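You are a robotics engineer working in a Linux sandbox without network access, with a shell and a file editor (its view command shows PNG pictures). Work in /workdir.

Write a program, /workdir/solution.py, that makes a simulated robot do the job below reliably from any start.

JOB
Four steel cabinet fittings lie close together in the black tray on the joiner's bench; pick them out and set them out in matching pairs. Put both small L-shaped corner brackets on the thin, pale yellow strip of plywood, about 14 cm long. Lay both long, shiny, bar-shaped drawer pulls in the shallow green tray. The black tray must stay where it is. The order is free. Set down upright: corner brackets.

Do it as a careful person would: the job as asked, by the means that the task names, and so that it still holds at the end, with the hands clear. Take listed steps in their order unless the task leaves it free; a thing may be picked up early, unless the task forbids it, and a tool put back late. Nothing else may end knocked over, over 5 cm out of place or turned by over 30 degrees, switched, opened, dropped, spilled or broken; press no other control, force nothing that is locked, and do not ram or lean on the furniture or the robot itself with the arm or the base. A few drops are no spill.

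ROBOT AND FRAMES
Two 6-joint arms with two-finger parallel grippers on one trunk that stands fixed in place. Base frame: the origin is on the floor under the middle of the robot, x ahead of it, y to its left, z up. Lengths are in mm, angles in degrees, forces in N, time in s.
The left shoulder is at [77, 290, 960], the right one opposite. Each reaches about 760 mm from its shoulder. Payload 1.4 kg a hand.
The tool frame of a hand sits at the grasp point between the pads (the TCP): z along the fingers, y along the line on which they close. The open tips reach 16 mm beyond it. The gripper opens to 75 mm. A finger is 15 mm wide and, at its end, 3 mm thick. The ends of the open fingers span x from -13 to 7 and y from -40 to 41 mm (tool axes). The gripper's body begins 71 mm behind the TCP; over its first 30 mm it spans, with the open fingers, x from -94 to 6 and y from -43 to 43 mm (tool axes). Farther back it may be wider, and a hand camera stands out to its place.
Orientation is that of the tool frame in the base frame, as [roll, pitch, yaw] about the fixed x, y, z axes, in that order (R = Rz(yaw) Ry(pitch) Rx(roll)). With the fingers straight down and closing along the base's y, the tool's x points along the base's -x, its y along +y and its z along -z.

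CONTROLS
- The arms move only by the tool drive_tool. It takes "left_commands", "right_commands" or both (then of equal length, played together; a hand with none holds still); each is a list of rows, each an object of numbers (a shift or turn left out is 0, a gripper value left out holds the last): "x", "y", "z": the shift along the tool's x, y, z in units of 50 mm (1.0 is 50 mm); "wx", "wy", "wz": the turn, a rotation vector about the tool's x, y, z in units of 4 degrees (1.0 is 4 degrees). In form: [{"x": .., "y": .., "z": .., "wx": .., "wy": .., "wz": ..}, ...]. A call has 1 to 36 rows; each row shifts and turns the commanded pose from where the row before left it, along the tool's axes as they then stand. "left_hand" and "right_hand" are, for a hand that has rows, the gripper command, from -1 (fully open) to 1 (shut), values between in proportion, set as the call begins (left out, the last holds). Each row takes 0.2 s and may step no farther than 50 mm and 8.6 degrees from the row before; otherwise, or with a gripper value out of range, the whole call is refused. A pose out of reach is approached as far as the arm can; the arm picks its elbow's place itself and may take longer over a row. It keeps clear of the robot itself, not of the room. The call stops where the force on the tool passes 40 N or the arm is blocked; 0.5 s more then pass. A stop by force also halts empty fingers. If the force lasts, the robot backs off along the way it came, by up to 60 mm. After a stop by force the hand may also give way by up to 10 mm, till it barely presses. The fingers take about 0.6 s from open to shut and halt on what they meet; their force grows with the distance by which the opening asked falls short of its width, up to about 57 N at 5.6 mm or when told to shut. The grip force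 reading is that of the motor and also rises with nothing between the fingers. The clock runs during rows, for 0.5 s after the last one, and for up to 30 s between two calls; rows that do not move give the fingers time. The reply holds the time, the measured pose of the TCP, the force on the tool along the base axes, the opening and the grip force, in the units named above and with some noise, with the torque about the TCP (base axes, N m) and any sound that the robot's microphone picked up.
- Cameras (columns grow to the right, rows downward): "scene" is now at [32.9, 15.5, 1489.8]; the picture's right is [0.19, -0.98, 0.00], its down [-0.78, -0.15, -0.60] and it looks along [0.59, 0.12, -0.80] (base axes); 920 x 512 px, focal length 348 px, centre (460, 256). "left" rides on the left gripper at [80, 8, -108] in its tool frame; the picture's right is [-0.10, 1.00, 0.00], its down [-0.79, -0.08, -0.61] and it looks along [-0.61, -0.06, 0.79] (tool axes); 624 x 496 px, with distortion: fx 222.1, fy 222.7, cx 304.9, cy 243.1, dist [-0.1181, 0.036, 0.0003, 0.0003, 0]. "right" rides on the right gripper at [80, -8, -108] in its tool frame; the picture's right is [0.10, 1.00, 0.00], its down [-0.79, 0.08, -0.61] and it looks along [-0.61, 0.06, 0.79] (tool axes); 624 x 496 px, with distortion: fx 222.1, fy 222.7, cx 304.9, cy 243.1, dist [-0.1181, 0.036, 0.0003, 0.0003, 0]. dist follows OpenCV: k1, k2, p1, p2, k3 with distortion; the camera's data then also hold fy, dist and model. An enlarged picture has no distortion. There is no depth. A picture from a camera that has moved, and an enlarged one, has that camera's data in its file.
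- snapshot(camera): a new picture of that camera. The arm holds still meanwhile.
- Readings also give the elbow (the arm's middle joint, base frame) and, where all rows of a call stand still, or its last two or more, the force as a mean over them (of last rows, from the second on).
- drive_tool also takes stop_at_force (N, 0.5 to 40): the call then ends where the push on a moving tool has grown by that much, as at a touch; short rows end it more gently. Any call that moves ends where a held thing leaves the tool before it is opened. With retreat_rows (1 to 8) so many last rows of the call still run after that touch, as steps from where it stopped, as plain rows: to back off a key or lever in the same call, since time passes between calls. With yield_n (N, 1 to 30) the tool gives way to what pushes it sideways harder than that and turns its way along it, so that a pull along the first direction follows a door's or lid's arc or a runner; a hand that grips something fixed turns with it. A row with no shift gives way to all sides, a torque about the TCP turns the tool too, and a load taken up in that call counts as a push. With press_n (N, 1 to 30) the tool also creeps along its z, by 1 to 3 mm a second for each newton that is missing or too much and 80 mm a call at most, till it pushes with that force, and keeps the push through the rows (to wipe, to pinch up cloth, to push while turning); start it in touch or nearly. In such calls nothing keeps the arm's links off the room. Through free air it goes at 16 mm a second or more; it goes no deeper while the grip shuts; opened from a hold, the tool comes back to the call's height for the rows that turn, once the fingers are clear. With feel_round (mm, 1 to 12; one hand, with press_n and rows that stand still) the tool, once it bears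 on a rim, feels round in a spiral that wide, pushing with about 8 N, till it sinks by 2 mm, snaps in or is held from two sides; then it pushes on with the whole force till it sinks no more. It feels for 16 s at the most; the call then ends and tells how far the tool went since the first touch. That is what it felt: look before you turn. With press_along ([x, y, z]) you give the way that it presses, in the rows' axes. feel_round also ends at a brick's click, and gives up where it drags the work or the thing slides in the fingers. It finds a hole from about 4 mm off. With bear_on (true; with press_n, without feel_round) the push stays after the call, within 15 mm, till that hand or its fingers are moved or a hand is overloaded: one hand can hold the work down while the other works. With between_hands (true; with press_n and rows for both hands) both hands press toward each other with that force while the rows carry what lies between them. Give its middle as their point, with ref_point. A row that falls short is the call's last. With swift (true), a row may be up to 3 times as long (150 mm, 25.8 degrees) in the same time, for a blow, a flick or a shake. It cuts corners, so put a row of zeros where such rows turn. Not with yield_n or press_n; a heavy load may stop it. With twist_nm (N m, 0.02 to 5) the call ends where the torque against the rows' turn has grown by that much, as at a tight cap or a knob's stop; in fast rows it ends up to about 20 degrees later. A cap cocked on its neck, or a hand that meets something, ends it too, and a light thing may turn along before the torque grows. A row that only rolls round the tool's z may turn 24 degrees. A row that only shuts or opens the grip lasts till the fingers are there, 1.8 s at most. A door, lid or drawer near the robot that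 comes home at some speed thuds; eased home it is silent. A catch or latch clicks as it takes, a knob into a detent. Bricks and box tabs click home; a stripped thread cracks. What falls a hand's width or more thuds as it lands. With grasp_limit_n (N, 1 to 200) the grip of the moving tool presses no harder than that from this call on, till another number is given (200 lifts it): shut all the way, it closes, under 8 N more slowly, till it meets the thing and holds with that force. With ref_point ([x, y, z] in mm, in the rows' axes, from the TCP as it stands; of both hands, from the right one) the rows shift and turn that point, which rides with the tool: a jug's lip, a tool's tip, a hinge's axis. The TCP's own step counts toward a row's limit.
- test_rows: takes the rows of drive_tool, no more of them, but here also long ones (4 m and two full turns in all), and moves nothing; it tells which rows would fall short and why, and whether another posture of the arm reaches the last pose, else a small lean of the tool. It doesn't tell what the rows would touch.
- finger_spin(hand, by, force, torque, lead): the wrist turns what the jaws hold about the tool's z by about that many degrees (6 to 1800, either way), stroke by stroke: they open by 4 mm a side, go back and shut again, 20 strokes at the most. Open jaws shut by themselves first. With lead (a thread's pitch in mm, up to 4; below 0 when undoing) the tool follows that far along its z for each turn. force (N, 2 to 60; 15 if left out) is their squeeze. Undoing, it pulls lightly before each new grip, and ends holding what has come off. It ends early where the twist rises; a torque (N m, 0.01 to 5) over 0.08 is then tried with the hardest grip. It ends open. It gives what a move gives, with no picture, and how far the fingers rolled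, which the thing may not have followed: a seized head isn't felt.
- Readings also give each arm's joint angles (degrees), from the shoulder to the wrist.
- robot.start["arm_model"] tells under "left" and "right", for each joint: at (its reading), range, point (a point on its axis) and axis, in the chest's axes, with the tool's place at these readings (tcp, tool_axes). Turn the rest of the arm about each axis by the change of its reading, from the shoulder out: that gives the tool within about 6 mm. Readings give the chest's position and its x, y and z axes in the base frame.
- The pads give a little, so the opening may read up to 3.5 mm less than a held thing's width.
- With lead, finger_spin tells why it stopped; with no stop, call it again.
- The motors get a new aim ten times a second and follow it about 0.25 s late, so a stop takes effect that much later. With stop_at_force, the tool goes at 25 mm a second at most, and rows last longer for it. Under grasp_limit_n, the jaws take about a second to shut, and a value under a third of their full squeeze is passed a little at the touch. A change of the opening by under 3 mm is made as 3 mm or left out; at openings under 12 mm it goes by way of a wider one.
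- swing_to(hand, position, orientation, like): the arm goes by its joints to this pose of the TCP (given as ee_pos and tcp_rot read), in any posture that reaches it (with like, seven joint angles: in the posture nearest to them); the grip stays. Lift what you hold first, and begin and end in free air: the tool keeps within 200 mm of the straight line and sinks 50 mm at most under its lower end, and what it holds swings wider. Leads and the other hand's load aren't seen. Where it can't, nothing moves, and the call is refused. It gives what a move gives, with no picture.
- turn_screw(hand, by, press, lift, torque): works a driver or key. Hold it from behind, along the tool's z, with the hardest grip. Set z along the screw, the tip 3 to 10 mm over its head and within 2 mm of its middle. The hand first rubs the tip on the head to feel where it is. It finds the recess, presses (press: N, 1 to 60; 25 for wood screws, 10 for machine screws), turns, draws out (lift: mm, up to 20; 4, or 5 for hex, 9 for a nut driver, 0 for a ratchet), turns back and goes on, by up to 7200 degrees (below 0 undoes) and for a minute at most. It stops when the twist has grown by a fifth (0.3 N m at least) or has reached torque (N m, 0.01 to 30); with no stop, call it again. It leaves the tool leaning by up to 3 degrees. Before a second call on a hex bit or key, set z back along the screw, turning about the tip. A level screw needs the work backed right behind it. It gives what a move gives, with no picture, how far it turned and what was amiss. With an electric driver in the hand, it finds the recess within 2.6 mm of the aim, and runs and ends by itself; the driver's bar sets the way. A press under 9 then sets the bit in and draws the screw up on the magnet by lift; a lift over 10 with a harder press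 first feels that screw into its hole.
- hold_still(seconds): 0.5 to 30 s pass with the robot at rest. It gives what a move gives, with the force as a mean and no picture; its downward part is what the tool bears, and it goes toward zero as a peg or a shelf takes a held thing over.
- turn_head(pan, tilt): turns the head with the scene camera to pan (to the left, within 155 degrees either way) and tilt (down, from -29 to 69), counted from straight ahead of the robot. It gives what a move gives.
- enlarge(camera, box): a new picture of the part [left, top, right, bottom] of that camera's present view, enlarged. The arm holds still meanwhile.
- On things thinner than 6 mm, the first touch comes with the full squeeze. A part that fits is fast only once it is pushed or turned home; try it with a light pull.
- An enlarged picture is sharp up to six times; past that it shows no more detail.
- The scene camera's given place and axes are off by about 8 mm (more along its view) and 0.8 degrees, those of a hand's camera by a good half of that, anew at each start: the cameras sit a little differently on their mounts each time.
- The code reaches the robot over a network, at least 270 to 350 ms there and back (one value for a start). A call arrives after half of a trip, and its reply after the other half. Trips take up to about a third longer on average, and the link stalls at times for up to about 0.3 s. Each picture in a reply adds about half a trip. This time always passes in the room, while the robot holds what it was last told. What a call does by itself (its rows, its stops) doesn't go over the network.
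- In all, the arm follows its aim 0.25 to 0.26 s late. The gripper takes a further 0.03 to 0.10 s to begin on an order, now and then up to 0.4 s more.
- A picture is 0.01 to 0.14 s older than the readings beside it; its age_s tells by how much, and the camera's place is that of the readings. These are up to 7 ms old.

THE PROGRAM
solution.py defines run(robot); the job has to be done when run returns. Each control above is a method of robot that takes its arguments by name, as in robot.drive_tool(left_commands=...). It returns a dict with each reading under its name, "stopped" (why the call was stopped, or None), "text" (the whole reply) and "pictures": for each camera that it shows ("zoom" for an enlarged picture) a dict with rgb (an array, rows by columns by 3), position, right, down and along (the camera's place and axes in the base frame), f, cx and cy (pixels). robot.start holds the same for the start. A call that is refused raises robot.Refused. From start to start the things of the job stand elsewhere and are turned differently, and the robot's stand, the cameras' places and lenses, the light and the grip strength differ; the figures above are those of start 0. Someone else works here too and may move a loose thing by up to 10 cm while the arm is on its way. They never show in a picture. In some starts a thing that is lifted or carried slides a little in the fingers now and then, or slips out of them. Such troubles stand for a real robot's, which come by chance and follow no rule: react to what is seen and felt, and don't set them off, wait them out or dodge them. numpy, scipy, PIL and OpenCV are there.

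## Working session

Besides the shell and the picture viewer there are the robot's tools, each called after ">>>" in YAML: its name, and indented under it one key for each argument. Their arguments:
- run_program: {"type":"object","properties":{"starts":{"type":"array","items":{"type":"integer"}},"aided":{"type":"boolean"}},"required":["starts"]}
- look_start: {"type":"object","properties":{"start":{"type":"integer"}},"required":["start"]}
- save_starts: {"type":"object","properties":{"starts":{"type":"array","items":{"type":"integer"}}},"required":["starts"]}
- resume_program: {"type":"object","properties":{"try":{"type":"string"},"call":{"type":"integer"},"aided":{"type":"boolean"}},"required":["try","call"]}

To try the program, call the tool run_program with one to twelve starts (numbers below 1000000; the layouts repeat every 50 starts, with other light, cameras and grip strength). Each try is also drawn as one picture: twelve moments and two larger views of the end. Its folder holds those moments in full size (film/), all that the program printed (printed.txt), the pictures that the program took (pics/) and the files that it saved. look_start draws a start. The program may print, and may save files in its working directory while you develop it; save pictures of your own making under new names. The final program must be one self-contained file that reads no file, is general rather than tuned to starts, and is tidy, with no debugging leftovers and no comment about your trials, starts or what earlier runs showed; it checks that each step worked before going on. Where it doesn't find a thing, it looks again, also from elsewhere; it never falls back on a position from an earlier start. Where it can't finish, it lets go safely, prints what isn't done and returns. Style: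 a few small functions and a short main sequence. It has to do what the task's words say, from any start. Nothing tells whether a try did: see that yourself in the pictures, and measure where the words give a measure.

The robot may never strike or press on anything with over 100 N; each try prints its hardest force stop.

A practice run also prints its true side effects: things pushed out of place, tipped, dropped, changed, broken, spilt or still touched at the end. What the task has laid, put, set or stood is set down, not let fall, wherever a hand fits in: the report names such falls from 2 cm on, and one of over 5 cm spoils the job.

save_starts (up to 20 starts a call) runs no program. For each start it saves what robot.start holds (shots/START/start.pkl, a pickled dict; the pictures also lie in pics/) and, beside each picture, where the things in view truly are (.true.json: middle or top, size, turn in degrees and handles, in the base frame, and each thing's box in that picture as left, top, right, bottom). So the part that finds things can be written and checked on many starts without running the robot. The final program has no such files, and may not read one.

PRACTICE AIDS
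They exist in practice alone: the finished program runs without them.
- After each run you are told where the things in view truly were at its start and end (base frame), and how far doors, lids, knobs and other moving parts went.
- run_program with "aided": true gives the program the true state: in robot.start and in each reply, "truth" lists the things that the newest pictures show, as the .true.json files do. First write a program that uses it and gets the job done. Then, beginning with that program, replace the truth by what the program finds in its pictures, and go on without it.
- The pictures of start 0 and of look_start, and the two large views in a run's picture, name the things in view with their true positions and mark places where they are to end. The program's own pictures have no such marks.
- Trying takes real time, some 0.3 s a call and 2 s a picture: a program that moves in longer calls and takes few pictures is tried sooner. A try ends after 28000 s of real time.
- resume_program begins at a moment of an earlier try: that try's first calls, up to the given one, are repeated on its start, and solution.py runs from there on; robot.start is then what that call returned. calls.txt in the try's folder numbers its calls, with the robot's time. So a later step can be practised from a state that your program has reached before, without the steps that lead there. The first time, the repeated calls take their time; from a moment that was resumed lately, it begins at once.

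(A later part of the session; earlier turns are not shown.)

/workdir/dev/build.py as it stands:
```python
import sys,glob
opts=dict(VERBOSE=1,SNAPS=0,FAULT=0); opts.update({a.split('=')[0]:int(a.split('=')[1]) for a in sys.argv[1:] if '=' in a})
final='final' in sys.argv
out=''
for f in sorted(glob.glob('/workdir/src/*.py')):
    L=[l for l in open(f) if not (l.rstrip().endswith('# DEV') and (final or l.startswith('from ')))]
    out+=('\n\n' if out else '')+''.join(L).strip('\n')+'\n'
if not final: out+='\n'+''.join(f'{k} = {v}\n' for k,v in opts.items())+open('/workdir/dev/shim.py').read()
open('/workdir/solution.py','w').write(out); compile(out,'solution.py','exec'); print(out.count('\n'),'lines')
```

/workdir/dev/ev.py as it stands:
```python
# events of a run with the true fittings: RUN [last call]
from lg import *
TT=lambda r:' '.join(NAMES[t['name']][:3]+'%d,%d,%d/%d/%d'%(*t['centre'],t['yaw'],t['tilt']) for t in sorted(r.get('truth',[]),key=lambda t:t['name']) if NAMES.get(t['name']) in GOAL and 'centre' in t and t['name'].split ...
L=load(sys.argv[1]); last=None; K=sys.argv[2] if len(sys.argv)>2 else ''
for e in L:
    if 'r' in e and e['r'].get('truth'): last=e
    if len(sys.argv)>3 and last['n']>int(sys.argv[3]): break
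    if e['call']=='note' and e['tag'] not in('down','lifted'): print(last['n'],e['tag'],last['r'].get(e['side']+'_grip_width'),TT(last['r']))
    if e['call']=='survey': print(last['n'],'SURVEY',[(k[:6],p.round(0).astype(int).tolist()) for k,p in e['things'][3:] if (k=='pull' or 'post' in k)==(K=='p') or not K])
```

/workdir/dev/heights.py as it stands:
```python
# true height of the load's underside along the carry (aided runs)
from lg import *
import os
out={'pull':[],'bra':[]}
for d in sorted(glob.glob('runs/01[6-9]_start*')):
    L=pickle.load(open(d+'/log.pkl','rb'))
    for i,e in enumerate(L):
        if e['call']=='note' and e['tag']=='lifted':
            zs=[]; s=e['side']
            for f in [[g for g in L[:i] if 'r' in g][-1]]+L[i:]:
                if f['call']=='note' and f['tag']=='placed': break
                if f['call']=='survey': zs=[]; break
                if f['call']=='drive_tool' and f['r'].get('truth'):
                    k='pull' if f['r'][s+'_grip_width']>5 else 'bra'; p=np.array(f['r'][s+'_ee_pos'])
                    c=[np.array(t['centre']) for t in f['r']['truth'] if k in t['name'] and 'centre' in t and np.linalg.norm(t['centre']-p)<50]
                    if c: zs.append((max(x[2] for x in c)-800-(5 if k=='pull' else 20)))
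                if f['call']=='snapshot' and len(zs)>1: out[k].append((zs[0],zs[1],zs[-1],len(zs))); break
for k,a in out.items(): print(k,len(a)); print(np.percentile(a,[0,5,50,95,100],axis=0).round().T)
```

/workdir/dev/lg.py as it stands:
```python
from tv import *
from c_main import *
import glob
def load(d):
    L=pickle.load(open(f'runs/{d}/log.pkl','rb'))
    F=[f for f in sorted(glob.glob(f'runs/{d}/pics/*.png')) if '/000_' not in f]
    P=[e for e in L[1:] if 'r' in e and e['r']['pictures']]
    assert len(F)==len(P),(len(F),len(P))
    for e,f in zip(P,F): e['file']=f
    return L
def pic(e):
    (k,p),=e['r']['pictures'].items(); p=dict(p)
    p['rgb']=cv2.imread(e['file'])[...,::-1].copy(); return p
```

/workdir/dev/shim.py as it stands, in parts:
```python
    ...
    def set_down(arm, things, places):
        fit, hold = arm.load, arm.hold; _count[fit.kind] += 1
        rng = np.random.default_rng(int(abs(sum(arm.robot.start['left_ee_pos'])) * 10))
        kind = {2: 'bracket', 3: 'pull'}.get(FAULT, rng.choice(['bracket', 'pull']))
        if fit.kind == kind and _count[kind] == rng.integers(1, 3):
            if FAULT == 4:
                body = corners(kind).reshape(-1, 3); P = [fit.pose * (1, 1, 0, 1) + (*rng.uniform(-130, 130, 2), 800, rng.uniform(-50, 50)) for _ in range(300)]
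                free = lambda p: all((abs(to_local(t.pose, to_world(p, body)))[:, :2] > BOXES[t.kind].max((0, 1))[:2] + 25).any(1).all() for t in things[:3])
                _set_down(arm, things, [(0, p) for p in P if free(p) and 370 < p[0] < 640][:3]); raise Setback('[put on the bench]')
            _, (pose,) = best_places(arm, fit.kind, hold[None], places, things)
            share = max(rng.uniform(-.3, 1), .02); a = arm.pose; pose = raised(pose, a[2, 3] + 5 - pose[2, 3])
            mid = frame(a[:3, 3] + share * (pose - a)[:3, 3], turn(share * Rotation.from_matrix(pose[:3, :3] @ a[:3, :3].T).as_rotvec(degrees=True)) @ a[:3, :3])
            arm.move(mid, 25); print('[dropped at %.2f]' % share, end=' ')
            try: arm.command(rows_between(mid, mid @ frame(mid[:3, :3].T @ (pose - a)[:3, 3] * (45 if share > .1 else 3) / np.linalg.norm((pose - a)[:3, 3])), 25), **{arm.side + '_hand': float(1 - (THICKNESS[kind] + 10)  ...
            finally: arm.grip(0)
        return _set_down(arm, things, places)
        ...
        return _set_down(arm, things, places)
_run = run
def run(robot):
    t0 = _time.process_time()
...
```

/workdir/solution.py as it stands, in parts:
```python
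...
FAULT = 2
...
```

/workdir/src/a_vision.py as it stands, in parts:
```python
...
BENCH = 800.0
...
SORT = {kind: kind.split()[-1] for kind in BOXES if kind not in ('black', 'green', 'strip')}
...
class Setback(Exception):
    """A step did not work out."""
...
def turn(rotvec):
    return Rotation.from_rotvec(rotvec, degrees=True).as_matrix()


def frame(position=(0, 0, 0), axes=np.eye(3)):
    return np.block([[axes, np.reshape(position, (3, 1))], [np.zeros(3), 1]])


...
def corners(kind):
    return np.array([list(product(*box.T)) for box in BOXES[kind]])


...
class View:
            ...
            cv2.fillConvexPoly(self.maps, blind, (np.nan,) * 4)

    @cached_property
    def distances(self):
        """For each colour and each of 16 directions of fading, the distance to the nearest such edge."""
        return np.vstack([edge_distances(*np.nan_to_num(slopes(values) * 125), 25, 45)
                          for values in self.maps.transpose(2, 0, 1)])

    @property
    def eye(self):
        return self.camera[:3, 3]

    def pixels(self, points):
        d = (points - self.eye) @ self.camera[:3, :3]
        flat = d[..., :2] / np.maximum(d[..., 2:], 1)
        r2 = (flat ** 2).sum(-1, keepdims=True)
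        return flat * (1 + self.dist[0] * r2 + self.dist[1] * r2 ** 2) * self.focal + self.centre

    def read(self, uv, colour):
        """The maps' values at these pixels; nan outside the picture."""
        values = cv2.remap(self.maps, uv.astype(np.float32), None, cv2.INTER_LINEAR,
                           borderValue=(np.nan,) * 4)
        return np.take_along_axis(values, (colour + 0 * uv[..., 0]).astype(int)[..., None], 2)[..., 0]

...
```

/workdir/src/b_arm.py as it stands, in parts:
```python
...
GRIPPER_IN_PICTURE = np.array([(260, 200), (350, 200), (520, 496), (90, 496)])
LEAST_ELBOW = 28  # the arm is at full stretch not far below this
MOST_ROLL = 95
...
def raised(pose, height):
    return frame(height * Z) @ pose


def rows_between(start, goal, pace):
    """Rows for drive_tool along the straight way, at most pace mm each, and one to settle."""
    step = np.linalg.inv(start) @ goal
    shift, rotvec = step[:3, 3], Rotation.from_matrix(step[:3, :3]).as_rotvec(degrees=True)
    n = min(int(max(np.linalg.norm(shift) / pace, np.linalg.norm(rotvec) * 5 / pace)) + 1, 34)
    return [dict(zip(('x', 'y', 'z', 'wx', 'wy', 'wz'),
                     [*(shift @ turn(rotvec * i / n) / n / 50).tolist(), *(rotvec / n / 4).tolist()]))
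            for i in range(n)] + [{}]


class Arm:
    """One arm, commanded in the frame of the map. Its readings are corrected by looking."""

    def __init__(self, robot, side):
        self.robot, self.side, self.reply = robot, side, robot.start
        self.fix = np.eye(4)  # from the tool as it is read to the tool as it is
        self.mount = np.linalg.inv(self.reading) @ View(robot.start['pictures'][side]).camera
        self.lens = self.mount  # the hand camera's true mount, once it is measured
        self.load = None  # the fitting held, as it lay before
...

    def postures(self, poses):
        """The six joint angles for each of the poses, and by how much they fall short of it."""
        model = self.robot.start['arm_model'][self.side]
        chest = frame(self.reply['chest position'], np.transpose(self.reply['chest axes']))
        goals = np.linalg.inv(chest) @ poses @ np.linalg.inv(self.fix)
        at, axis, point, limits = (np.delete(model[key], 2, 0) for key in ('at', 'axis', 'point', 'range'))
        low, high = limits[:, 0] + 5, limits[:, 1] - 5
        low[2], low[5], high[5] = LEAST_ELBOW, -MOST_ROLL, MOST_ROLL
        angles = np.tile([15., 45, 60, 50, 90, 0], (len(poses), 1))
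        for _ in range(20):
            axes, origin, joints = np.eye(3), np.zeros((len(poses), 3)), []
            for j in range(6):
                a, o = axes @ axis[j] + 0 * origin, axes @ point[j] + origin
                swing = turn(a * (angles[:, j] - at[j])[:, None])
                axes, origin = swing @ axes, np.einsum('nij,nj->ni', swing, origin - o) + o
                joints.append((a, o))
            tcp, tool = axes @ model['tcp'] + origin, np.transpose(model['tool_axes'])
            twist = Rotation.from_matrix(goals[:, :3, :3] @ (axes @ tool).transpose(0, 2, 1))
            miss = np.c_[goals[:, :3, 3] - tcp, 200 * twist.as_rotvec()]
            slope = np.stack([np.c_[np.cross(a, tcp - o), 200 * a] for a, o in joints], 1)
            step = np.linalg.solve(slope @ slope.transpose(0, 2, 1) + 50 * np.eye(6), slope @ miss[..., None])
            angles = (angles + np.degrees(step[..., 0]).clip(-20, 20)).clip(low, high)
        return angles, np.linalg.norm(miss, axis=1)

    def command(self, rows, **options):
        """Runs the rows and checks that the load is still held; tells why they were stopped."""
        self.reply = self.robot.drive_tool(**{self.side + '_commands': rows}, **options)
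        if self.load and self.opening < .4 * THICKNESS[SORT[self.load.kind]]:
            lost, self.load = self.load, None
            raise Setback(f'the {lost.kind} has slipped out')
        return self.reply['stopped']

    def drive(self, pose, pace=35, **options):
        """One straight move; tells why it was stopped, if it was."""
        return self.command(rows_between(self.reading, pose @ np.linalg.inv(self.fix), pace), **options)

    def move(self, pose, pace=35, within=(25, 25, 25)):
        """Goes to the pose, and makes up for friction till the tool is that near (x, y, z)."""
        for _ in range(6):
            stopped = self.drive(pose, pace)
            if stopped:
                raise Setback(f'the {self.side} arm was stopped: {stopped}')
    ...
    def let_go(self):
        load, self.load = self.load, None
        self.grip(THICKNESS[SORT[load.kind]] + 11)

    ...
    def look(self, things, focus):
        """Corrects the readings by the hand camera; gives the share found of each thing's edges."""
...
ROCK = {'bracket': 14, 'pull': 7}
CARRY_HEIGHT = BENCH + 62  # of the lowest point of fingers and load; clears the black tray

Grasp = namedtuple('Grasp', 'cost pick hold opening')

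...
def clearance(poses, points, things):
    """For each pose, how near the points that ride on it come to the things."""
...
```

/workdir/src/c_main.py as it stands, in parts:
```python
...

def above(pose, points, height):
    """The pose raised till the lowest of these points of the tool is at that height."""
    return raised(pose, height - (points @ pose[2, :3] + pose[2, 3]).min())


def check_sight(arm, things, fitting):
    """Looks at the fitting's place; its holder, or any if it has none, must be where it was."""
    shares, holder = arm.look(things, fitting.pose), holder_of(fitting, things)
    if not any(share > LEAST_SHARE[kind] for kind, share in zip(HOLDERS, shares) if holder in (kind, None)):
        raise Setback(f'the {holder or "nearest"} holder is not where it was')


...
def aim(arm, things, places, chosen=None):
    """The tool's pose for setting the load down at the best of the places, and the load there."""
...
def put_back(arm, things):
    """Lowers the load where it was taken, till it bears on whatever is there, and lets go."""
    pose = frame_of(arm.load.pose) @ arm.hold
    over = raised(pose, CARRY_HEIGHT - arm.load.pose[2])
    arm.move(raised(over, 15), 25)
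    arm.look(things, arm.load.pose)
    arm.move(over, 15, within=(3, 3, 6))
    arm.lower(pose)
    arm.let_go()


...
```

```bash
cd /workdir && python3 - <<'EOF'
import sys; sys.path.insert(0,'/workdir/dev')
from lg import *
L=load('020_start700303')
for e in L:
    if 'r' in e and (213<=e['n']<=221 or 99<=e['n']<=104 or 45<=e['n']<=52):
        r=e['r']; s='left'
        print(e['n'],e['call'][:5],r.get(s+'_ee_pos'),r.get(s+'_grip_width'),(r.get('stopped') or '')[:20],[(np.round(x['centre']).astype(int).tolist(),round(x['tilt'])) for x in r.get('truth',[]) if 'pull' in x['name']][:2], r['text'].split('sound')[-1][:40] if 'sound' in r['text'] else '')
print([e['r']['text'][-300:] for e in L if 'r' in e and e['n']==172])
EOF
```

```text
45 drive [497.9, 187.8, 823.1] 10.0  [([530, 41, 809], 2), ([497, 201, 810], 0)] 
46 drive [497.7, 187.7, 823.5] 10.0  [([530, 41, 809], 2), ([497, 201, 810], 0)] 
47 drive [498.5, 187.2, 824.2] 22.0  [([530, 41, 809], 2), ([497, 201, 809], 2)] 
48 drive [499.6, 187.1, 825.8] 22.0  [([530, 41, 809], 2), ([497, 201, 809], 2)] 
49 drive [499.8, 187.2, 834.8] 22.0  [([530, 41, 809], 2), ([497, 201, 809], 2)] 
50 drive [498.7, 187.6, 850.9] 22.0  [([530, 41, 809], 2), ([497, 201, 809], 2)] 
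51 drive [498.5, 186.9, 891.4] 22.0  [([530, 41, 809], 2), ([497, 201, 809], 2)] 
52 drive [485.1, 185.0, 950.0] 22.0  [([530, 41, 809], 2), ([497, 201, 809], 2)] 
99 drive [527.0, 24.4, 826.6] 10.0  [([530, 41, 809], 1), ([497, 201, 809], 2)] 
100 drive [526.3, 25.3, 827.7] 10.0  [([529, 42, 810], 1), ([497, 201, 809], 2)] 
101 drive [526.4, 24.4, 830.9] 10.0  [([529, 41, 813], 1), ([497, 201, 809], 2)] 
102 drive [526.1, 25.2, 846.1] 10.0  [([529, 42, 828], 1), ([497, 201, 809], 2)] 
103 drive [526.1, 24.4, 884.4] 10.0  [([529, 41, 866], 1), ([497, 201, 809], 2)] 
104 drive [506.1, 113.7, 895.7] 0.0 stopped in row 5 (le [([521, 42, 809], 178), ([497, 201, 809], 2)] 
213 drive [498.3, 152.2, 823.8] 10.0  [([501, 143, 809], 179), ([498, 202, 809], 2)] 
214 drive [498.4, 152.2, 823.8] 22.0  [([501, 143, 809], 178), ([498, 202, 809], 2)] 
215 drive [499.3, 151.4, 826.3] 22.0  [([501, 143, 809], 178), ([498, 202, 809], 2)] 
216 drive [499.6, 151.9, 833.1] 22.0  [([501, 143, 809], 178), ([498, 202, 809], 2)] 
217 drive [499.1, 152.3, 850.6] 22.0  [([501, 143, 809], 178), ([498, 202, 809], 2)] 
218 drive [497.1, 153.0, 890.7] 22.0  [([501, 143, 809], 178), ([498, 202, 809], 2)] 
219 drive [483.8, 150.1, 950.7] 22.0  [([501, 143, 809], 178), ([498, 202, 809], 2)] 
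220 drive [299.1, 397.6, 998.1] 22.0  [([501, 143, 809], 178), ([498, 202, 809], 2)] 
221 turn_ [299.2, 397.6, 998.1] 22.0  [([501, 143, 809], 178), ([498, 202, 809], 2)] 
["1065.1]\nright joints allow a turn about the tool's z of: [70.0, 0.0]\nchest position: [-0.2, 0.0, 960.1]\nchest axes: [[1.0, 0.0, 0.0], [0.0, 1.0, 0.0], [0.0, 0.0, 1.0]]\nhead pan, tilt: [12.0, 50.0]\nstopped in row 6 (right hand): the held thing left the tool; the commanded pose is now the measured one"]
```

```bash
cd /workdir && sed -i 's/out\[k\].append((zs\[0\],zs\[1\],zs\[-1\],len(zs))); break/out[k].append((zs[0],zs[1],zs[-1],len(zs))); (zs[1]<62 or zs[1]>84 or zs[0]<55) and print(d[5:],s,k,np.round(zs),f["n"],np.round(np.subtract(p,[g for g in L[:i] if "r" in g and s+"_ee_pos" in g["r"]][-1]["r"][s+"_ee_pos"]))); break/' dev/heights.py && python3 dev/heights.py | head -32
```

```text
016_start700011 left pull [68. 53. 68.] 127 [  8. 113.  -0.]
016_start700027 right pull [61. 90. 75.] 239 [ 15. 115.  15.]
017_start700111 right bra [61. 94.] 208 [-16. -20.   9.]
017_start700120 right bra [66. 86.] 122 [  49. -204.   -5.]
017_start700120 right bra [61. 58.] 169 [-44. -34. -20.]
017_start700127 right bra [61. 96. 87.] 127 [  7. -34.   0.]
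017_start700131 right bra [61. 85.] 128 [-10. -30.  -5.]
017_start700142 right bra [ 62. 107.  98.] 97 [-3. 12.  8.]
018_start700205 left bra [63. 61.] 122 [-240.  389.   94.]
018_start700209 right bra [65. 56.] 156 [  23. -202.    2.]
018_start700213 right bra [54. 59.] 44 [-190. -368.   93.]
018_start700213 right pull [62. 91. 73.] 186 [ 15. 119.  10.]
018_start700218 left bra [62. 89. 71.] 201 [  82. -178.   10.]
018_start700234 right bra [49. 54.] 206 [-51.  44. -16.]
018_start700247 left pull [58. 90. 75.] 226 [ 87. 110.  17.]
019_start700303 right pull [62. 92. 73.] 178 [-31. 112.  11.]
019_start700306 left bra [62. 59.] 169 [-235.  343.   95.]
019_start700327 right pull [64. 87. 72.] 173 [ 11. 101.   9.]
pull 64
[[58. 59. 62. 66. 68.]
 [53. 68. 72. 90. 92.]
 [64. 68. 71. 74. 75.]
 [ 2.  2.  2.  3.  3.]]
bra 99
[[ 49.  58.  62.  67.  70.]
 [ 54.  61.  72.  85. 107.]
 [ 54.  59.  69.  79.  98.]
 [  2.   2.   2.   3.   3.]]
```

```bash
cd /workdir && python3 - <<'EOF'
s=open('dev/shim.py').read()
s=s.replace("_run = run\n","""if FAULT == 7:
    # lets one pull go over its place in the green tray
    _set_down, _count = set_down, Counter()
    def set_down(arm, things, places):
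        fit = arm.load; _count[fit.kind] += 1
        rng = np.random.default_rng(int(abs(sum(arm.robot.start['left_ee_pos'])) * 10))
        if fit.kind == 'pull' and _count['pull'] == rng.integers(1, 3):
            load = (corners(arm.load.kind).reshape(-1, 3) - arm.hold[:3, 3]) @ arm.hold[:3, :3]
            pose, _ = aim(arm, things, places)
            arm.move(above(pose, load, CARRY_HEIGHT + 5), 25, within=(8, 8, 10))
            arm.move(above(pose, load, CARRY_HEIGHT + rng.uniform(-18, 0)), 25, within=(8, 8, 5))
            print('[let go with its middle at %.0f]' % max(t['centre'][2] for t in arm.reply['truth'] if 'pull' in t['name']))
            arm.let_go(); raise Setback('[dropped]')
        return _set_down(arm, things, places)
_run = run
""")
open('dev/shim.py','w').write(s)
EOF
python3 dev/build.py FAULT=7
```

```text
1166 lines
```

>>> run_program:
  starts: [700340,700343,700347,700352,700355,700361]
  aided: true

```text
start 700340: the program ran to its end; ended at 431 s after 216 calls; force stops 0; side effects: none; picture: runs/021_start700340/film.png
truly, at the start (base frame, mm): corner bracket middle [496.0, 57.0, 824.0], turned 0.0 degrees; plywood shim middle [467.0, -123.0, 804.0], turned 166.0 degrees; corner bracket middle [556.0, 57.0, 824.0], turned 0.0 degrees; steel drawer pull middle [530.0, 90.0, 809.0], turned 0.0 degrees; kit tray top [585.0, 224.0, 804.0], turned -6.0 degrees; steel drawer pull middle [535.0, 124.0, 809.0], turned 0.0 degrees; screw tray middle [540.0, 90.0, 822.0], turned 0.0 degrees; kit tray middle [585.0, 224.0, 815.0], turned -6.0 degrees; ash caul middle [610.0, 350.0, 817.0], turned -5.0 degrees
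truly, at the end (base frame, mm): corner bracket middle [502.0, -134.0, 828.0], turned -14.0 degrees; plywood shim middle [467.0, -123.0, 804.0], turned 166.0 degrees; corner bracket middle [436.0, -117.0, 828.0], turned -14.0 degrees; steel drawer pull middle [588.0, 253.0, 809.0], turned -6.0 degrees; kit tray top [585.0, 224.0, 804.0], turned -6.0 degrees; steel drawer pull middle [582.0, 210.0, 809.0], turned -7.0 degrees; ash caul middle [610.0, 350.0, 817.0], turned -5.0 degrees; kit tray middle [585.0, 224.0, 815.0], turned -6.0 degrees; mitred rail middle [654.0, -513.0, 822.0], turned 33.0 degrees; screw tray middle [540.0, 91.0, 822.0], turned 0.0 degrees; bed slat middle [694.0, 520.0, 848.0], turned -4.0 degrees
l bracket 4; screw 0.69 l pull 4; [let go with its middle at 855]
Setback: [dropped].
l pull 4; l pull 4; r bracket 4; screw 0.45 done
cpu 146 s

start 700343: the program ran to its end; ended at 425 s after 216 calls; force stops 0; side effects: pull a was dropped, not set down; steel drawer pull was let fall 5 cm into its place; picture: runs/021_start700343/film.png
truly, at the start (base frame, mm): corner bracket middle [546.0, 7.0, 824.0], turned 0.0 degrees; plywood shim middle [498.0, -185.0, 804.0], turned -158.0 degrees; corner bracket middle [606.0, 7.0, 824.0], turned 0.0 degrees; steel drawer pull middle [580.0, 40.0, 809.0], turned 0.0 degrees; kit tray top [590.0, 170.0, 804.0], turned 0.0 degrees; steel drawer pull middle [585.0, 74.0, 809.0], turned 0.0 degrees; kit tray middle [590.0, 170.0, 815.0], turned 0.0 degrees; screw tray middle [590.0, 40.0, 822.0], turned 0.0 degrees; ash caul middle [660.0, 300.0, 817.0], turned -5.0 degrees
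truly, at the end (base frame, mm): corner bracket middle [467.0, -199.0, 828.0], turned 23.0 degrees; plywood shim middle [498.0, -185.0, 804.0], turned -158.0 degrees; corner bracket middle [530.0, -176.0, 828.0], turned 17.0 degrees; steel drawer pull middle [592.0, 153.0, 809.0], turned 0.0 degrees; kit tray top [590.0, 170.0, 804.0], turned 0.0 degrees; steel drawer pull middle [590.0, 196.0, 809.0], turned 0.0 degrees; ash caul middle [660.0, 300.0, 817.0], turned -5.0 degrees; kit tray middle [590.0, 170.0, 815.0], turned 0.0 degrees
l pull 4; l bracket 4; screw 0.65 l pull 4; [let go with its middle at 870]
Setback: [dropped].
l pull 4; l bracket 4; screw 0.78 done
cpu 145 s

start 700347: the program ran to its end; ended at 506 s after 246 calls; force stops 0; side effects: none; picture: runs/021_start700347/film.png
truly, at the start (base frame, mm): corner bracket middle [546.0, 57.0, 824.0], turned 0.0 degrees; plywood shim middle [487.0, -65.0, 804.0], turned 78.0 degrees; corner bracket middle [606.0, 57.0, 824.0], turned 0.0 degrees; steel drawer pull middle [580.0, 90.0, 809.0], turned 0.0 degrees; kit tray top [655.0, 226.0, 804.0], turned -177.0 degrees; steel drawer pull middle [585.0, 124.0, 809.0], turned 0.0 degrees; screw tray middle [590.0, 90.0, 822.0], turned 0.0 degrees; kit tray middle [655.0, 226.0, 815.0], turned -177.0 degrees; ash caul middle [660.0, 350.0, 817.0], turned -5.0 degrees
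truly, at the end (base frame, mm): corner bracket middle [542.0, -74.0, 828.0], turned 69.0 degrees; plywood shim middle [529.0, -99.0, 804.0], turned 72.0 degrees; corner bracket middle [520.0, -133.0, 828.0], turned 69.0 degrees; steel drawer pull middle [657.0, 211.0, 809.0], turned 3.0 degrees; kit tray top [655.0, 226.0, 804.0], turned -177.0 degrees; steel drawer pull middle [658.0, 253.0, 809.0], turned 3.0 degrees; ash caul middle [660.0, 350.0, 817.0], turned -5.0 degrees; kit tray middle [655.0, 226.0, 815.0], turned -177.0 degrees
l pull 4; [let go with its middle at 851]
Setback: [dropped].
l pull 4; l bracket 4; screw 0.59 Setback: the strip holder is not where it was.
l pull 4; l bracket 4; screw 0.64 done
cpu 157 s

start 700352: the program ran to its end; ended at 421 s after 220 calls; force stops 0; side effects: steel drawer pull was let fall 5 cm into its place; picture: runs/021_start700352/film.png
truly, at the start (base frame, mm): corner bracket middle [496.0, 7.0, 824.0], turned 0.0 degrees; plywood shim middle [488.0, -102.0, 804.0], turned -48.0 degrees; corner bracket middle [556.0, 7.0, 824.0], turned 0.0 degrees; steel drawer pull middle [530.0, 40.0, 809.0], turned 0.0 degrees; kit tray top [510.0, 182.0, 804.0], turned -2.0 degrees; steel drawer pull middle [535.0, 74.0, 809.0], turned 0.0 degrees; kit tray middle [510.0, 182.0, 815.0], turned -2.0 degrees; screw tray middle [540.0, 40.0, 822.0], turned 0.0 degrees; ash caul middle [610.0, 300.0, 817.0], turned -5.0 degrees
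truly, at the end (base frame, mm): corner bracket middle [466.0, -78.0, 828.0], turned -48.0 degrees; plywood shim middle [488.0, -102.0, 804.0], turned -48.0 degrees; corner bracket middle [510.0, -125.0, 828.0], turned 42.0 degrees; steel drawer pull middle [514.0, 213.0, 809.0], turned -2.0 degrees; kit tray top [511.0, 187.0, 804.0], turned -2.0 degrees; steel drawer pull middle [512.0, 170.0, 809.0], turned -2.0 degrees; kit tray middle [511.0, 187.0, 815.0], turned -2.0 degrees; ash caul middle [610.0, 300.0, 817.0], turned -5.0 degrees; mitred rail middle [654.0, -563.0, 822.0], turned 33.0 degrees; bed slat middle [694.0, 470.0, 848.0], turned -4.0 degrees; bed slat middle [705.0, 420.0, 820.0], turned -4.0 degrees
r bracket 4; screw 0.41 l pull 4; l bracket 4; screw 0.84 l pull 4; [let go with its middle at 862]
Setback: [dropped].
l pull 4; done
cpu 144 s

start 700355: the program ran to its end; ended at 432 s after 219 calls; force stops 0; side effects: none; picture: runs/021_start700355/film.png
truly, at the start (base frame, mm): corner bracket middle [496.0, 7.0, 824.0], turned 0.0 degrees; plywood shim middle [483.0, -210.0, 804.0], turned 12.0 degrees; corner bracket middle [556.0, 7.0, 824.0], turned 0.0 degrees; steel drawer pull middle [530.0, 40.0, 809.0], turned 0.0 degrees; kit tray top [513.0, 181.0, 804.0], turned -179.0 degrees; steel drawer pull middle [535.0, 74.0, 809.0], turned 0.0 degrees; kit tray middle [513.0, 181.0, 815.0], turned -179.0 degrees; screw tray middle [540.0, 40.0, 822.0], turned 0.0 degrees; ash caul middle [610.0, 300.0, 817.0], turned -5.0 degrees
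truly, at the end (base frame, mm): corner bracket middle [449.0, -217.0, 828.0], turned -78.0 degrees; plywood shim middle [483.0, -210.0, 804.0], turned 12.0 degrees; corner bracket middle [514.0, -205.0, 828.0], turned 9.0 degrees; steel drawer pull middle [513.0, 167.0, 809.0], turned 0.0 degrees; kit tray top [513.0, 182.0, 804.0], turned -179.0 degrees; steel drawer pull middle [514.0, 208.0, 809.0], turned 0.0 degrees; kit tray middle [513.0, 182.0, 815.0], turned -179.0 degrees; ash caul middle [610.0, 300.0, 817.0], turned -5.0 degrees; mitred rail middle [654.0, -563.0, 822.0], turned 33.0 degrees; bed slat middle [694.0, 470.0, 848.0], turned -4.0 degrees; bed slat middle [705.0, 420.0, 820.0], turned -4.0 degrees
l pull 4; r bracket 4; screw 0.46 l pull 4; [let go with its middle at 856]
Setback: [dropped].
l bracket 4; screw 0.78 l pull 4; done
cpu 141 s

start 700361: the program ran to its end; ended at 443 s after 218 calls; force stops 0; side effects: none; picture: runs/021_start700361/film.png
truly, at the start (base frame, mm): corner bracket middle [546.0, 7.0, 824.0], turned 0.0 degrees; plywood shim middle [521.0, -206.0, 804.0], turned 121.0 degrees; corner bracket middle [606.0, 7.0, 824.0], turned 0.0 degrees; steel drawer pull middle [580.0, 40.0, 809.0], turned 0.0 degrees; kit tray top [590.0, 170.0, 804.0], turned 0.0 degrees; steel drawer pull middle [585.0, 74.0, 809.0], turned 0.0 degrees; screw tray middle [590.0, 40.0, 822.0], turned 0.0 degrees; kit tray middle [590.0, 170.0, 815.0], turned 0.0 degrees
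truly, at the end (base frame, mm): corner bracket middle [504.0, -178.0, 828.0], turned -60.0 degrees; plywood shim middle [521.0, -206.0, 804.0], turned 121.0 degrees; corner bracket middle [540.0, -235.0, 828.0], turned -59.0 degrees; steel drawer pull middle [591.0, 159.0, 809.0], turned 0.0 degrees; kit tray top [591.0, 178.0, 804.0], turned 0.0 degrees; steel drawer pull middle [592.0, 203.0, 809.0], turned 0.0 degrees; kit tray middle [591.0, 178.0, 815.0], turned 0.0 degrees; ash caul middle [660.0, 300.0, 817.0], turned -5.0 degrees
l pull 4; [let go with its middle at 856]
Setback: [dropped].
l pull 4; r bracket 4; screw 0.35 l pull 4; r bracket 4; screw 0.35 done
cpu 147 s
```

```bash
cd /workdir && for r in 700343 700352 700355; do python3 dev/ev.py 021_start$r p 2>&1 | cut -c1-150 | grep -v " 2.0 \| 14.0 " | tail -7; echo; done
```

```text
161 placed 10.1 pul592,153,810/0/1 pul590,196,809/0/2
162 opened 22.1 pul592,153,809/0/2 pul590,196,809/0/2
174 SURVEY [('pull', [601, 172, 804, 2]), ('pull', [602, 131, 804, 0])]
187 shut 2.1 pul592,153,809/0/2 pul590,196,809/0/2
203 placed 2.1 pul592,153,809/0/2 pul590,196,809/0/2
204 opened 14.1 pul592,153,809/0/2 pul590,196,809/0/2
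216 SURVEY [('pull', [603, 131, 804, 0]), ('pull', [601, 172, 804, 2])]

145 SURVEY [('pull', [506, 203, 804, 0]), ('pull', [531, 74, 804, 1])]
159 shut 10.1 pul513,207,809/-2/2 pul536,74,809/0/1
179 SURVEY [('pull', [507, 205, 804, 0]), ('pull', [504, 168, 804, -1])]
194 shut 9.9 pul514,213,809/-2/2 pul510,166,809/-2/1
207 placed 9.9 pul514,213,809/-2/2 pul512,170,810/-2/0
208 opened 22.1 pul514,213,809/-2/2 pul512,170,809/-2/2
220 SURVEY [('pull', [508, 210, 804, 0]), ('pull', [506, 171, 804, -1])]

166 placed 1.9 pul514,163,809/0/2 pul514,207,809/0/2
167 opened 13.9 pul514,163,809/0/2 pul514,207,809/0/2
179 SURVEY [('pull', [516, 188, 804, 1]), ('pull', [515, 147, 804, 0])]
192 shut 9.9 pul515,163,809/0/1 pul514,208,809/0/2
206 placed 9.9 pul513,167,810/0/1 pul514,208,809/0/2
207 opened 22.0 pul513,167,809/0/2 pul514,208,809/0/2
219 SURVEY [('pull', [516, 190, 804, 1]), ('pull', [514, 152, 804, 0])]
```

```bash
cd /workdir && python3 dev/ev.py 021_start700343 p 2>&1 | cut -c1-150 | sed -n 8,13p; python3 - <<'EOF'
import sys; sys.path.insert(0,'/workdir/dev')
from lg import *
for d,a,b in (('021_start700343',147,163),('021_start700352',194,208),('021_start700355',192,207)):
  L=load(d)
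  print(d,[(e['n'],[np.round(x['centre']).astype(int).tolist()[1:] for x in e['r'].get('truth',[]) if 'pull' in x['name'] and x['centre'][2]>812]) for e in L if 'r' in e and a<=e['n']<=b and e['call']=='drive_tool'])
EOF
```

```text
91 opened 14.1 pul580,43,809/-1/2 pul589,196,809/0/2
105 SURVEY [('pull', [602, 174, 804, 1]), ('pull', [592, 25, 804, -2])]
118 shut 10.1 pul580,43,809/-1/2 pul589,196,809/0/2
133 SURVEY [('pull', [600, 172, 804, 2]), ('pull', [599, 134, 804, 0])]
147 shut 10.1 pul589,156,809/1/1 pul590,196,809/0/2
161 placed 10.1 pul592,153,810/0/1 pul590,196,809/0/2
021_start700343 [(147, []), (148, []), (149, []), (150, [[156, 828]]), (151, [[156, 865]]), (152, [[155, 872]]), (154, [[155, 874]]), (155, [[154, 862]]), (156, [[154, 853]]), (158, [[154, 840]]), (159, [[154, 826]]), (160, []), (161, []), (162, []), (163, [])]
021_start700352 [(194, []), (195, []), (196, []), (197, [[165, 834]]), (198, [[166, 867]]), (199, [[165, 880]]), (201, [[165, 877]]), (202, [[170, 849]]), (204, [[169, 839]]), (205, [[170, 824]]), (206, []), (207, []), (208, [])]
021_start700355 [(192, []), (193, []), (194, []), (195, [[164, 833]]), (196, [[163, 865]]), (197, [[164, 872]]), (199, [[164, 873]]), (200, [[163, 865]]), (201, [[165, 849]]), (203, [[166, 841]]), (204, [[166, 825]]), (205, []), (206, []), (207, [])]
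```

```bash
cd /workdir && cat > dev/creep.py <<'EOF'
# the last step of each lift and the creep of the reading in the carry that follows
from lg import *
rows=[]
def cmd(start,rows):
    P=start.copy()
    for r in rows: P=P@frame([50*r.get(k,0) for k in 'xyz'],turn([4*r.get(k,0) for k in ('wx','wy','wz')]))
    return P
for d in sorted(glob.glob('runs/01[1-9]_start*')+glob.glob('runs/02*_start*')):
    try: L=pickle.load(open(d+'/log.pkl','rb'))
    except Exception: continue
    for i,e in enumerate(L):
        if e['call']=='note' and e['tag']=='lifted':
            s=e['side']; D=[g for g in L[:i] if g['call']=='drive_tool'][-2:]+[g for g in L[i:] if g['call']=='drive_tool'][:1]
            if len(D)<3 or s+'_commands' not in D[2]['kw'] or D[2]['r']['stopped']: continue
            P=[frame(g['r'][s+'_ee_pos'],Rotation.from_euler('xyz',g['r'][s+'_tcp_rot'],degrees=True).as_matrix()) for g in D]
            g=cmd(P[1],D[2]['kw'][s+'_commands']); dist=np.linalg.norm((g-P[1])[:2,3])
            if 70<dist<330: rows.append((D[1]['r'][s+'_grip_width']>5,(cmd(P[0],D[1]['kw'][s+'_commands'])-P[0])[2,3],(P[2]-g)[2,3],np.hypot(*(P[2]-g)[:2,3])))
R=np.array(rows,float)
for k in (1,0):
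  for name,m in (('up',R[:,1]>0),('down',R[:,1]<=0)):
    a=R[(R[:,0]==k)&m]
    if len(a): print('pull' if k else 'bra',name,len(a),'dz',np.percentile(a[:,2],[0,5,25,50,75,95,100]).round(),'dxy',np.percentile(a[:,3],[50,95,100]).round())
EOF
python3 dev/creep.py
```

```text
pull up 153 dz [-3.  1.  3.  4.  5. 17. 20.] dxy [2. 4. 6.]
pull down 3 dz [-14. -13.  -9.  -3.  -2.  -1.  -1.] dxy [1. 3. 4.]
bra up 139 dz [-4.  0.  3.  6. 13. 17. 21.] dxy [3. 5. 7.]
bra down 27 dz [-15. -12.  -8.  -3.   4.   7.   8.] dxy [3. 5. 6.]
```

```bash
cd /workdir && python3 - <<'EOF'
def sub(path, pairs):
    s=open(path).read()
    for a,b in pairs:
        assert s.count(a)==1,(path,a,s.count(a))
        s=s.replace(a,b)
    open(path,'w').write(s)
s=open('src/b_arm.py').read()
old=s[s.index("def rows_between"):s.index("class Arm:")]
sub('src/b_arm.py',[
(old,'''def way_between(start, goal, pace):
    """Poses along the straight way to the goal, at most pace mm apart."""
    place, axes = start[:3, 3], start[:3, :3]
    shift, rotvec = goal[:3, 3] - place, rotvec_of(axes.T @ goal[:3, :3])
    n = min(int(max(np.linalg.norm(shift), 5 * np.linalg.norm(rotvec)) / pace) + 1, 34)
    return [frame(place + shift * i / n, axes @ turn(rotvec * i / n)) for i in range(1, n + 1)]


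'''),
('''    def drive(self, pose, pace=35, **options):
        """One straight move; tells why it was stopped, if it was."""
        return self.command(rows_between(self.reading, pose @ np.linalg.inv(self.fix), pace), **options)

    def move(self, pose, pace=35, within=(25, 25, 25)):
        """Goes to the pose, and makes up for friction till the tool is that near (x, y, z)."""
        for _ in range(6):
            stopped = self.drive(pose, pace)
''','''    def follow(self, way, **options):
        """Goes through the poses, one a row, and settles; tells why it was stopped, if it was."""
        readings = np.array([self.pose, *way]) @ np.linalg.inv(self.fix)
        steps = np.linalg.inv(readings[:-1]) @ readings[1:]
        rows = np.c_[steps[:, :3, 3] / 50, rotvec_of(steps[:, :3, :3]) / 4].tolist()
        return self.command([dict(zip(ROW_KEYS, row)) for row in rows] + [{}], **options)

    def drive(self, pose, pace, **options):
        return self.follow(way_between(self.pose, pose, pace), **options)

    def move(self, pose, pace=35, within=(25, 25, 25), way=None):
        """Goes to the pose, and makes up for friction till the tool is that near (x, y, z)."""
        for attempt in range(6):
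            stopped = self.follow(way) if way and not attempt else self.drive(pose, pace)
'''),
("LEAST_ELBOW = 28","ROW_KEYS = ('x', 'y', 'z', 'wx', 'wy', 'wz')\nLEAST_ELBOW = 28"),
("""            twist = Rotation.from_matrix(goals[:, :3, :3] @ (axes @ tool).transpose(0, 2, 1))
            miss = np.c_[goals[:, :3, 3] - tcp, 200 * twist.as_rotvec()]
""","""            twist = rotvec_of(goals[:, :3, :3] @ (axes @ tool).transpose(0, 2, 1))
            miss = np.c_[goals[:, :3, 3] - tcp, 200 * np.radians(twist)]
"""),
("""    def postures(self, poses):""","""    @property
    def load_corners(self):
        return (corners(self.load.kind).reshape(-1, 3) - self.hold[:3, 3]) @ self.hold[:3, :3]

    def postures(self, poses):"""),
("CARRY_HEIGHT = BENCH + 62  # of the lowest point of fingers and load; clears the black tray\n",
 "CARRY_HEIGHT = BENCH + 62  # of the lowest point of fingers and load; clears the black tray\nLOW_HEIGHT = BENCH + 42  # clears the green tray\n"),
])
sub('src/a_vision.py',[("def frame(position","def rotvec_of(axes):\n    return Rotation.from_matrix(axes).as_rotvec(degrees=True)\n\n\ndef frame(position")])
sub('src/c_main.py',[
('''def set_down(arm, things, places):
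    """Carries the load to one of the places, lowers it till it rests, and lets go. Gives it."""
    load = (corners(arm.load.kind).reshape(-1, 3) - arm.hold[:3, 3]) @ arm.hold[:3, :3]
    pose, fitting = aim(arm, things, places)
    arm.move(above(pose, load, CARRY_HEIGHT + 5), 25, within=(8, 8, 10))
    check_sight(arm, things, fitting)
    pose, fitting = aim(arm, things, places, pose)
    arm.move(above(pose, load, CARRY_HEIGHT), 25, within=(8, 8, 10))
    arm.move(above(pose, load, BENCH + 45), 15, within=(3, 3, 6))
''','''def carry(arm, pose, things):
    """Carries the load to above the pose. A pull comes lower once nothing tall is in its way."""
    load, high = arm.load_corners, CARRY_HEIGHT + 5
    way = [above(step, load, LOW_HEIGHT) for step in way_between(arm.pose, pose, 18)]
    tight = (clearance(np.array(way), load, things) < 8) | (SORT[arm.load.kind] != 'pull')
    way = [above(step, load, high) if tight[i:].any() else step for i, step in enumerate(way)]
    arm.move(way[-1], 25, within=(8, 8, 10), way=way)


def set_down(arm, things, places):
    """Carries the load to one of the places, lowers it till it rests, and lets go. Gives it."""
    pose, fitting = aim(arm, things, places)
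    carry(arm, pose, things)
    check_sight(arm, things, fitting)
    pose, fitting = aim(arm, things, places, pose)
    carry(arm, pose, things)
    arm.move(above(pose, arm.load_corners, LOW_HEIGHT), 15, within=(3, 3, 6))
'''),
('''    over = raised(pose, CARRY_HEIGHT - arm.load.pose[2])
    arm.move(raised(over, 15), 25)
    arm.look(things, arm.load.pose)
    arm.move(over, 15, within=(3, 3, 6))
''','''    carry(arm, pose, things)
    arm.look(things, arm.load.pose)
    arm.move(above(pose, arm.load_corners, CARRY_HEIGHT), 15, within=(3, 3, 6))
'''),
])
sub('dev/shim.py',[("""arm.command(rows_between(mid, mid @ frame(mid[:3, :3].T @ (pose - a)[:3, 3] * (45 if share > .1 else 3) / np.linalg.norm((pose - a)[:3, 3])), 25), ""","""arm.drive(arm.pose @ frame(mid[:3, :3].T @ (pose - a)[:3, 3] * (45 if share > .1 else 3) / np.linalg.norm((pose - a)[:3, 3])), 25, """)])
EOF
grep -n "raised(pose, 30)" src/c_main.py; python3 dev/build.py FAULT=0
```

```text
164:    arm.move(raised(pose, 30), 10, within=(2, 2, 6))
1187 lines
```

```bash
cd /workdir && python3 - <<'EOF'
def sub(path, pairs):
    s=open(path).read()
    for a,b in pairs:
        assert s.count(a)==1,(path,a,s.count(a))
        s=s.replace(a,b)
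    open(path,'w').write(s)
sub('src/c_main.py',[
('''    way = [above(step, load, LOW_HEIGHT) for step in way_between(arm.pose, pose, 18)]
    tight = (clearance(np.array(way), load, things) < 8) | (SORT[arm.load.kind] != 'pull')
    way = [above(step, load, high) if tight[i:].any() else step for i, step in enumerate(way)]
''','''    way = [above(step, load, max(lowest(step, load), high))
           for step in way_between(arm.pose, above(pose, load, high), 18)]
    if SORT[arm.load.kind] == 'pull':
        low = raised(np.array(way), LOW_HEIGHT - high)
        clear = clearance(low, load, things) > 8
        way = [low[i] if clear[i:].all() else step for i, step in enumerate(way)]
'''),
('''def above(pose, points, height):
    """The pose raised till the lowest of these points of the tool is at that height."""
    return raised(pose, height - (points @ pose[2, :3] + pose[2, 3]).min())
''','''def lowest(pose, points):
    return (points @ pose[2, :3] + pose[2, 3]).min()


def above(pose, points, height):
    """The pose raised till the lowest of these points of the tool is at that height."""
    return raised(pose, height - lowest(pose, points))
'''),
])
EOF
python3 dev/build.py FAULT=4
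```

```text
1194 lines
```

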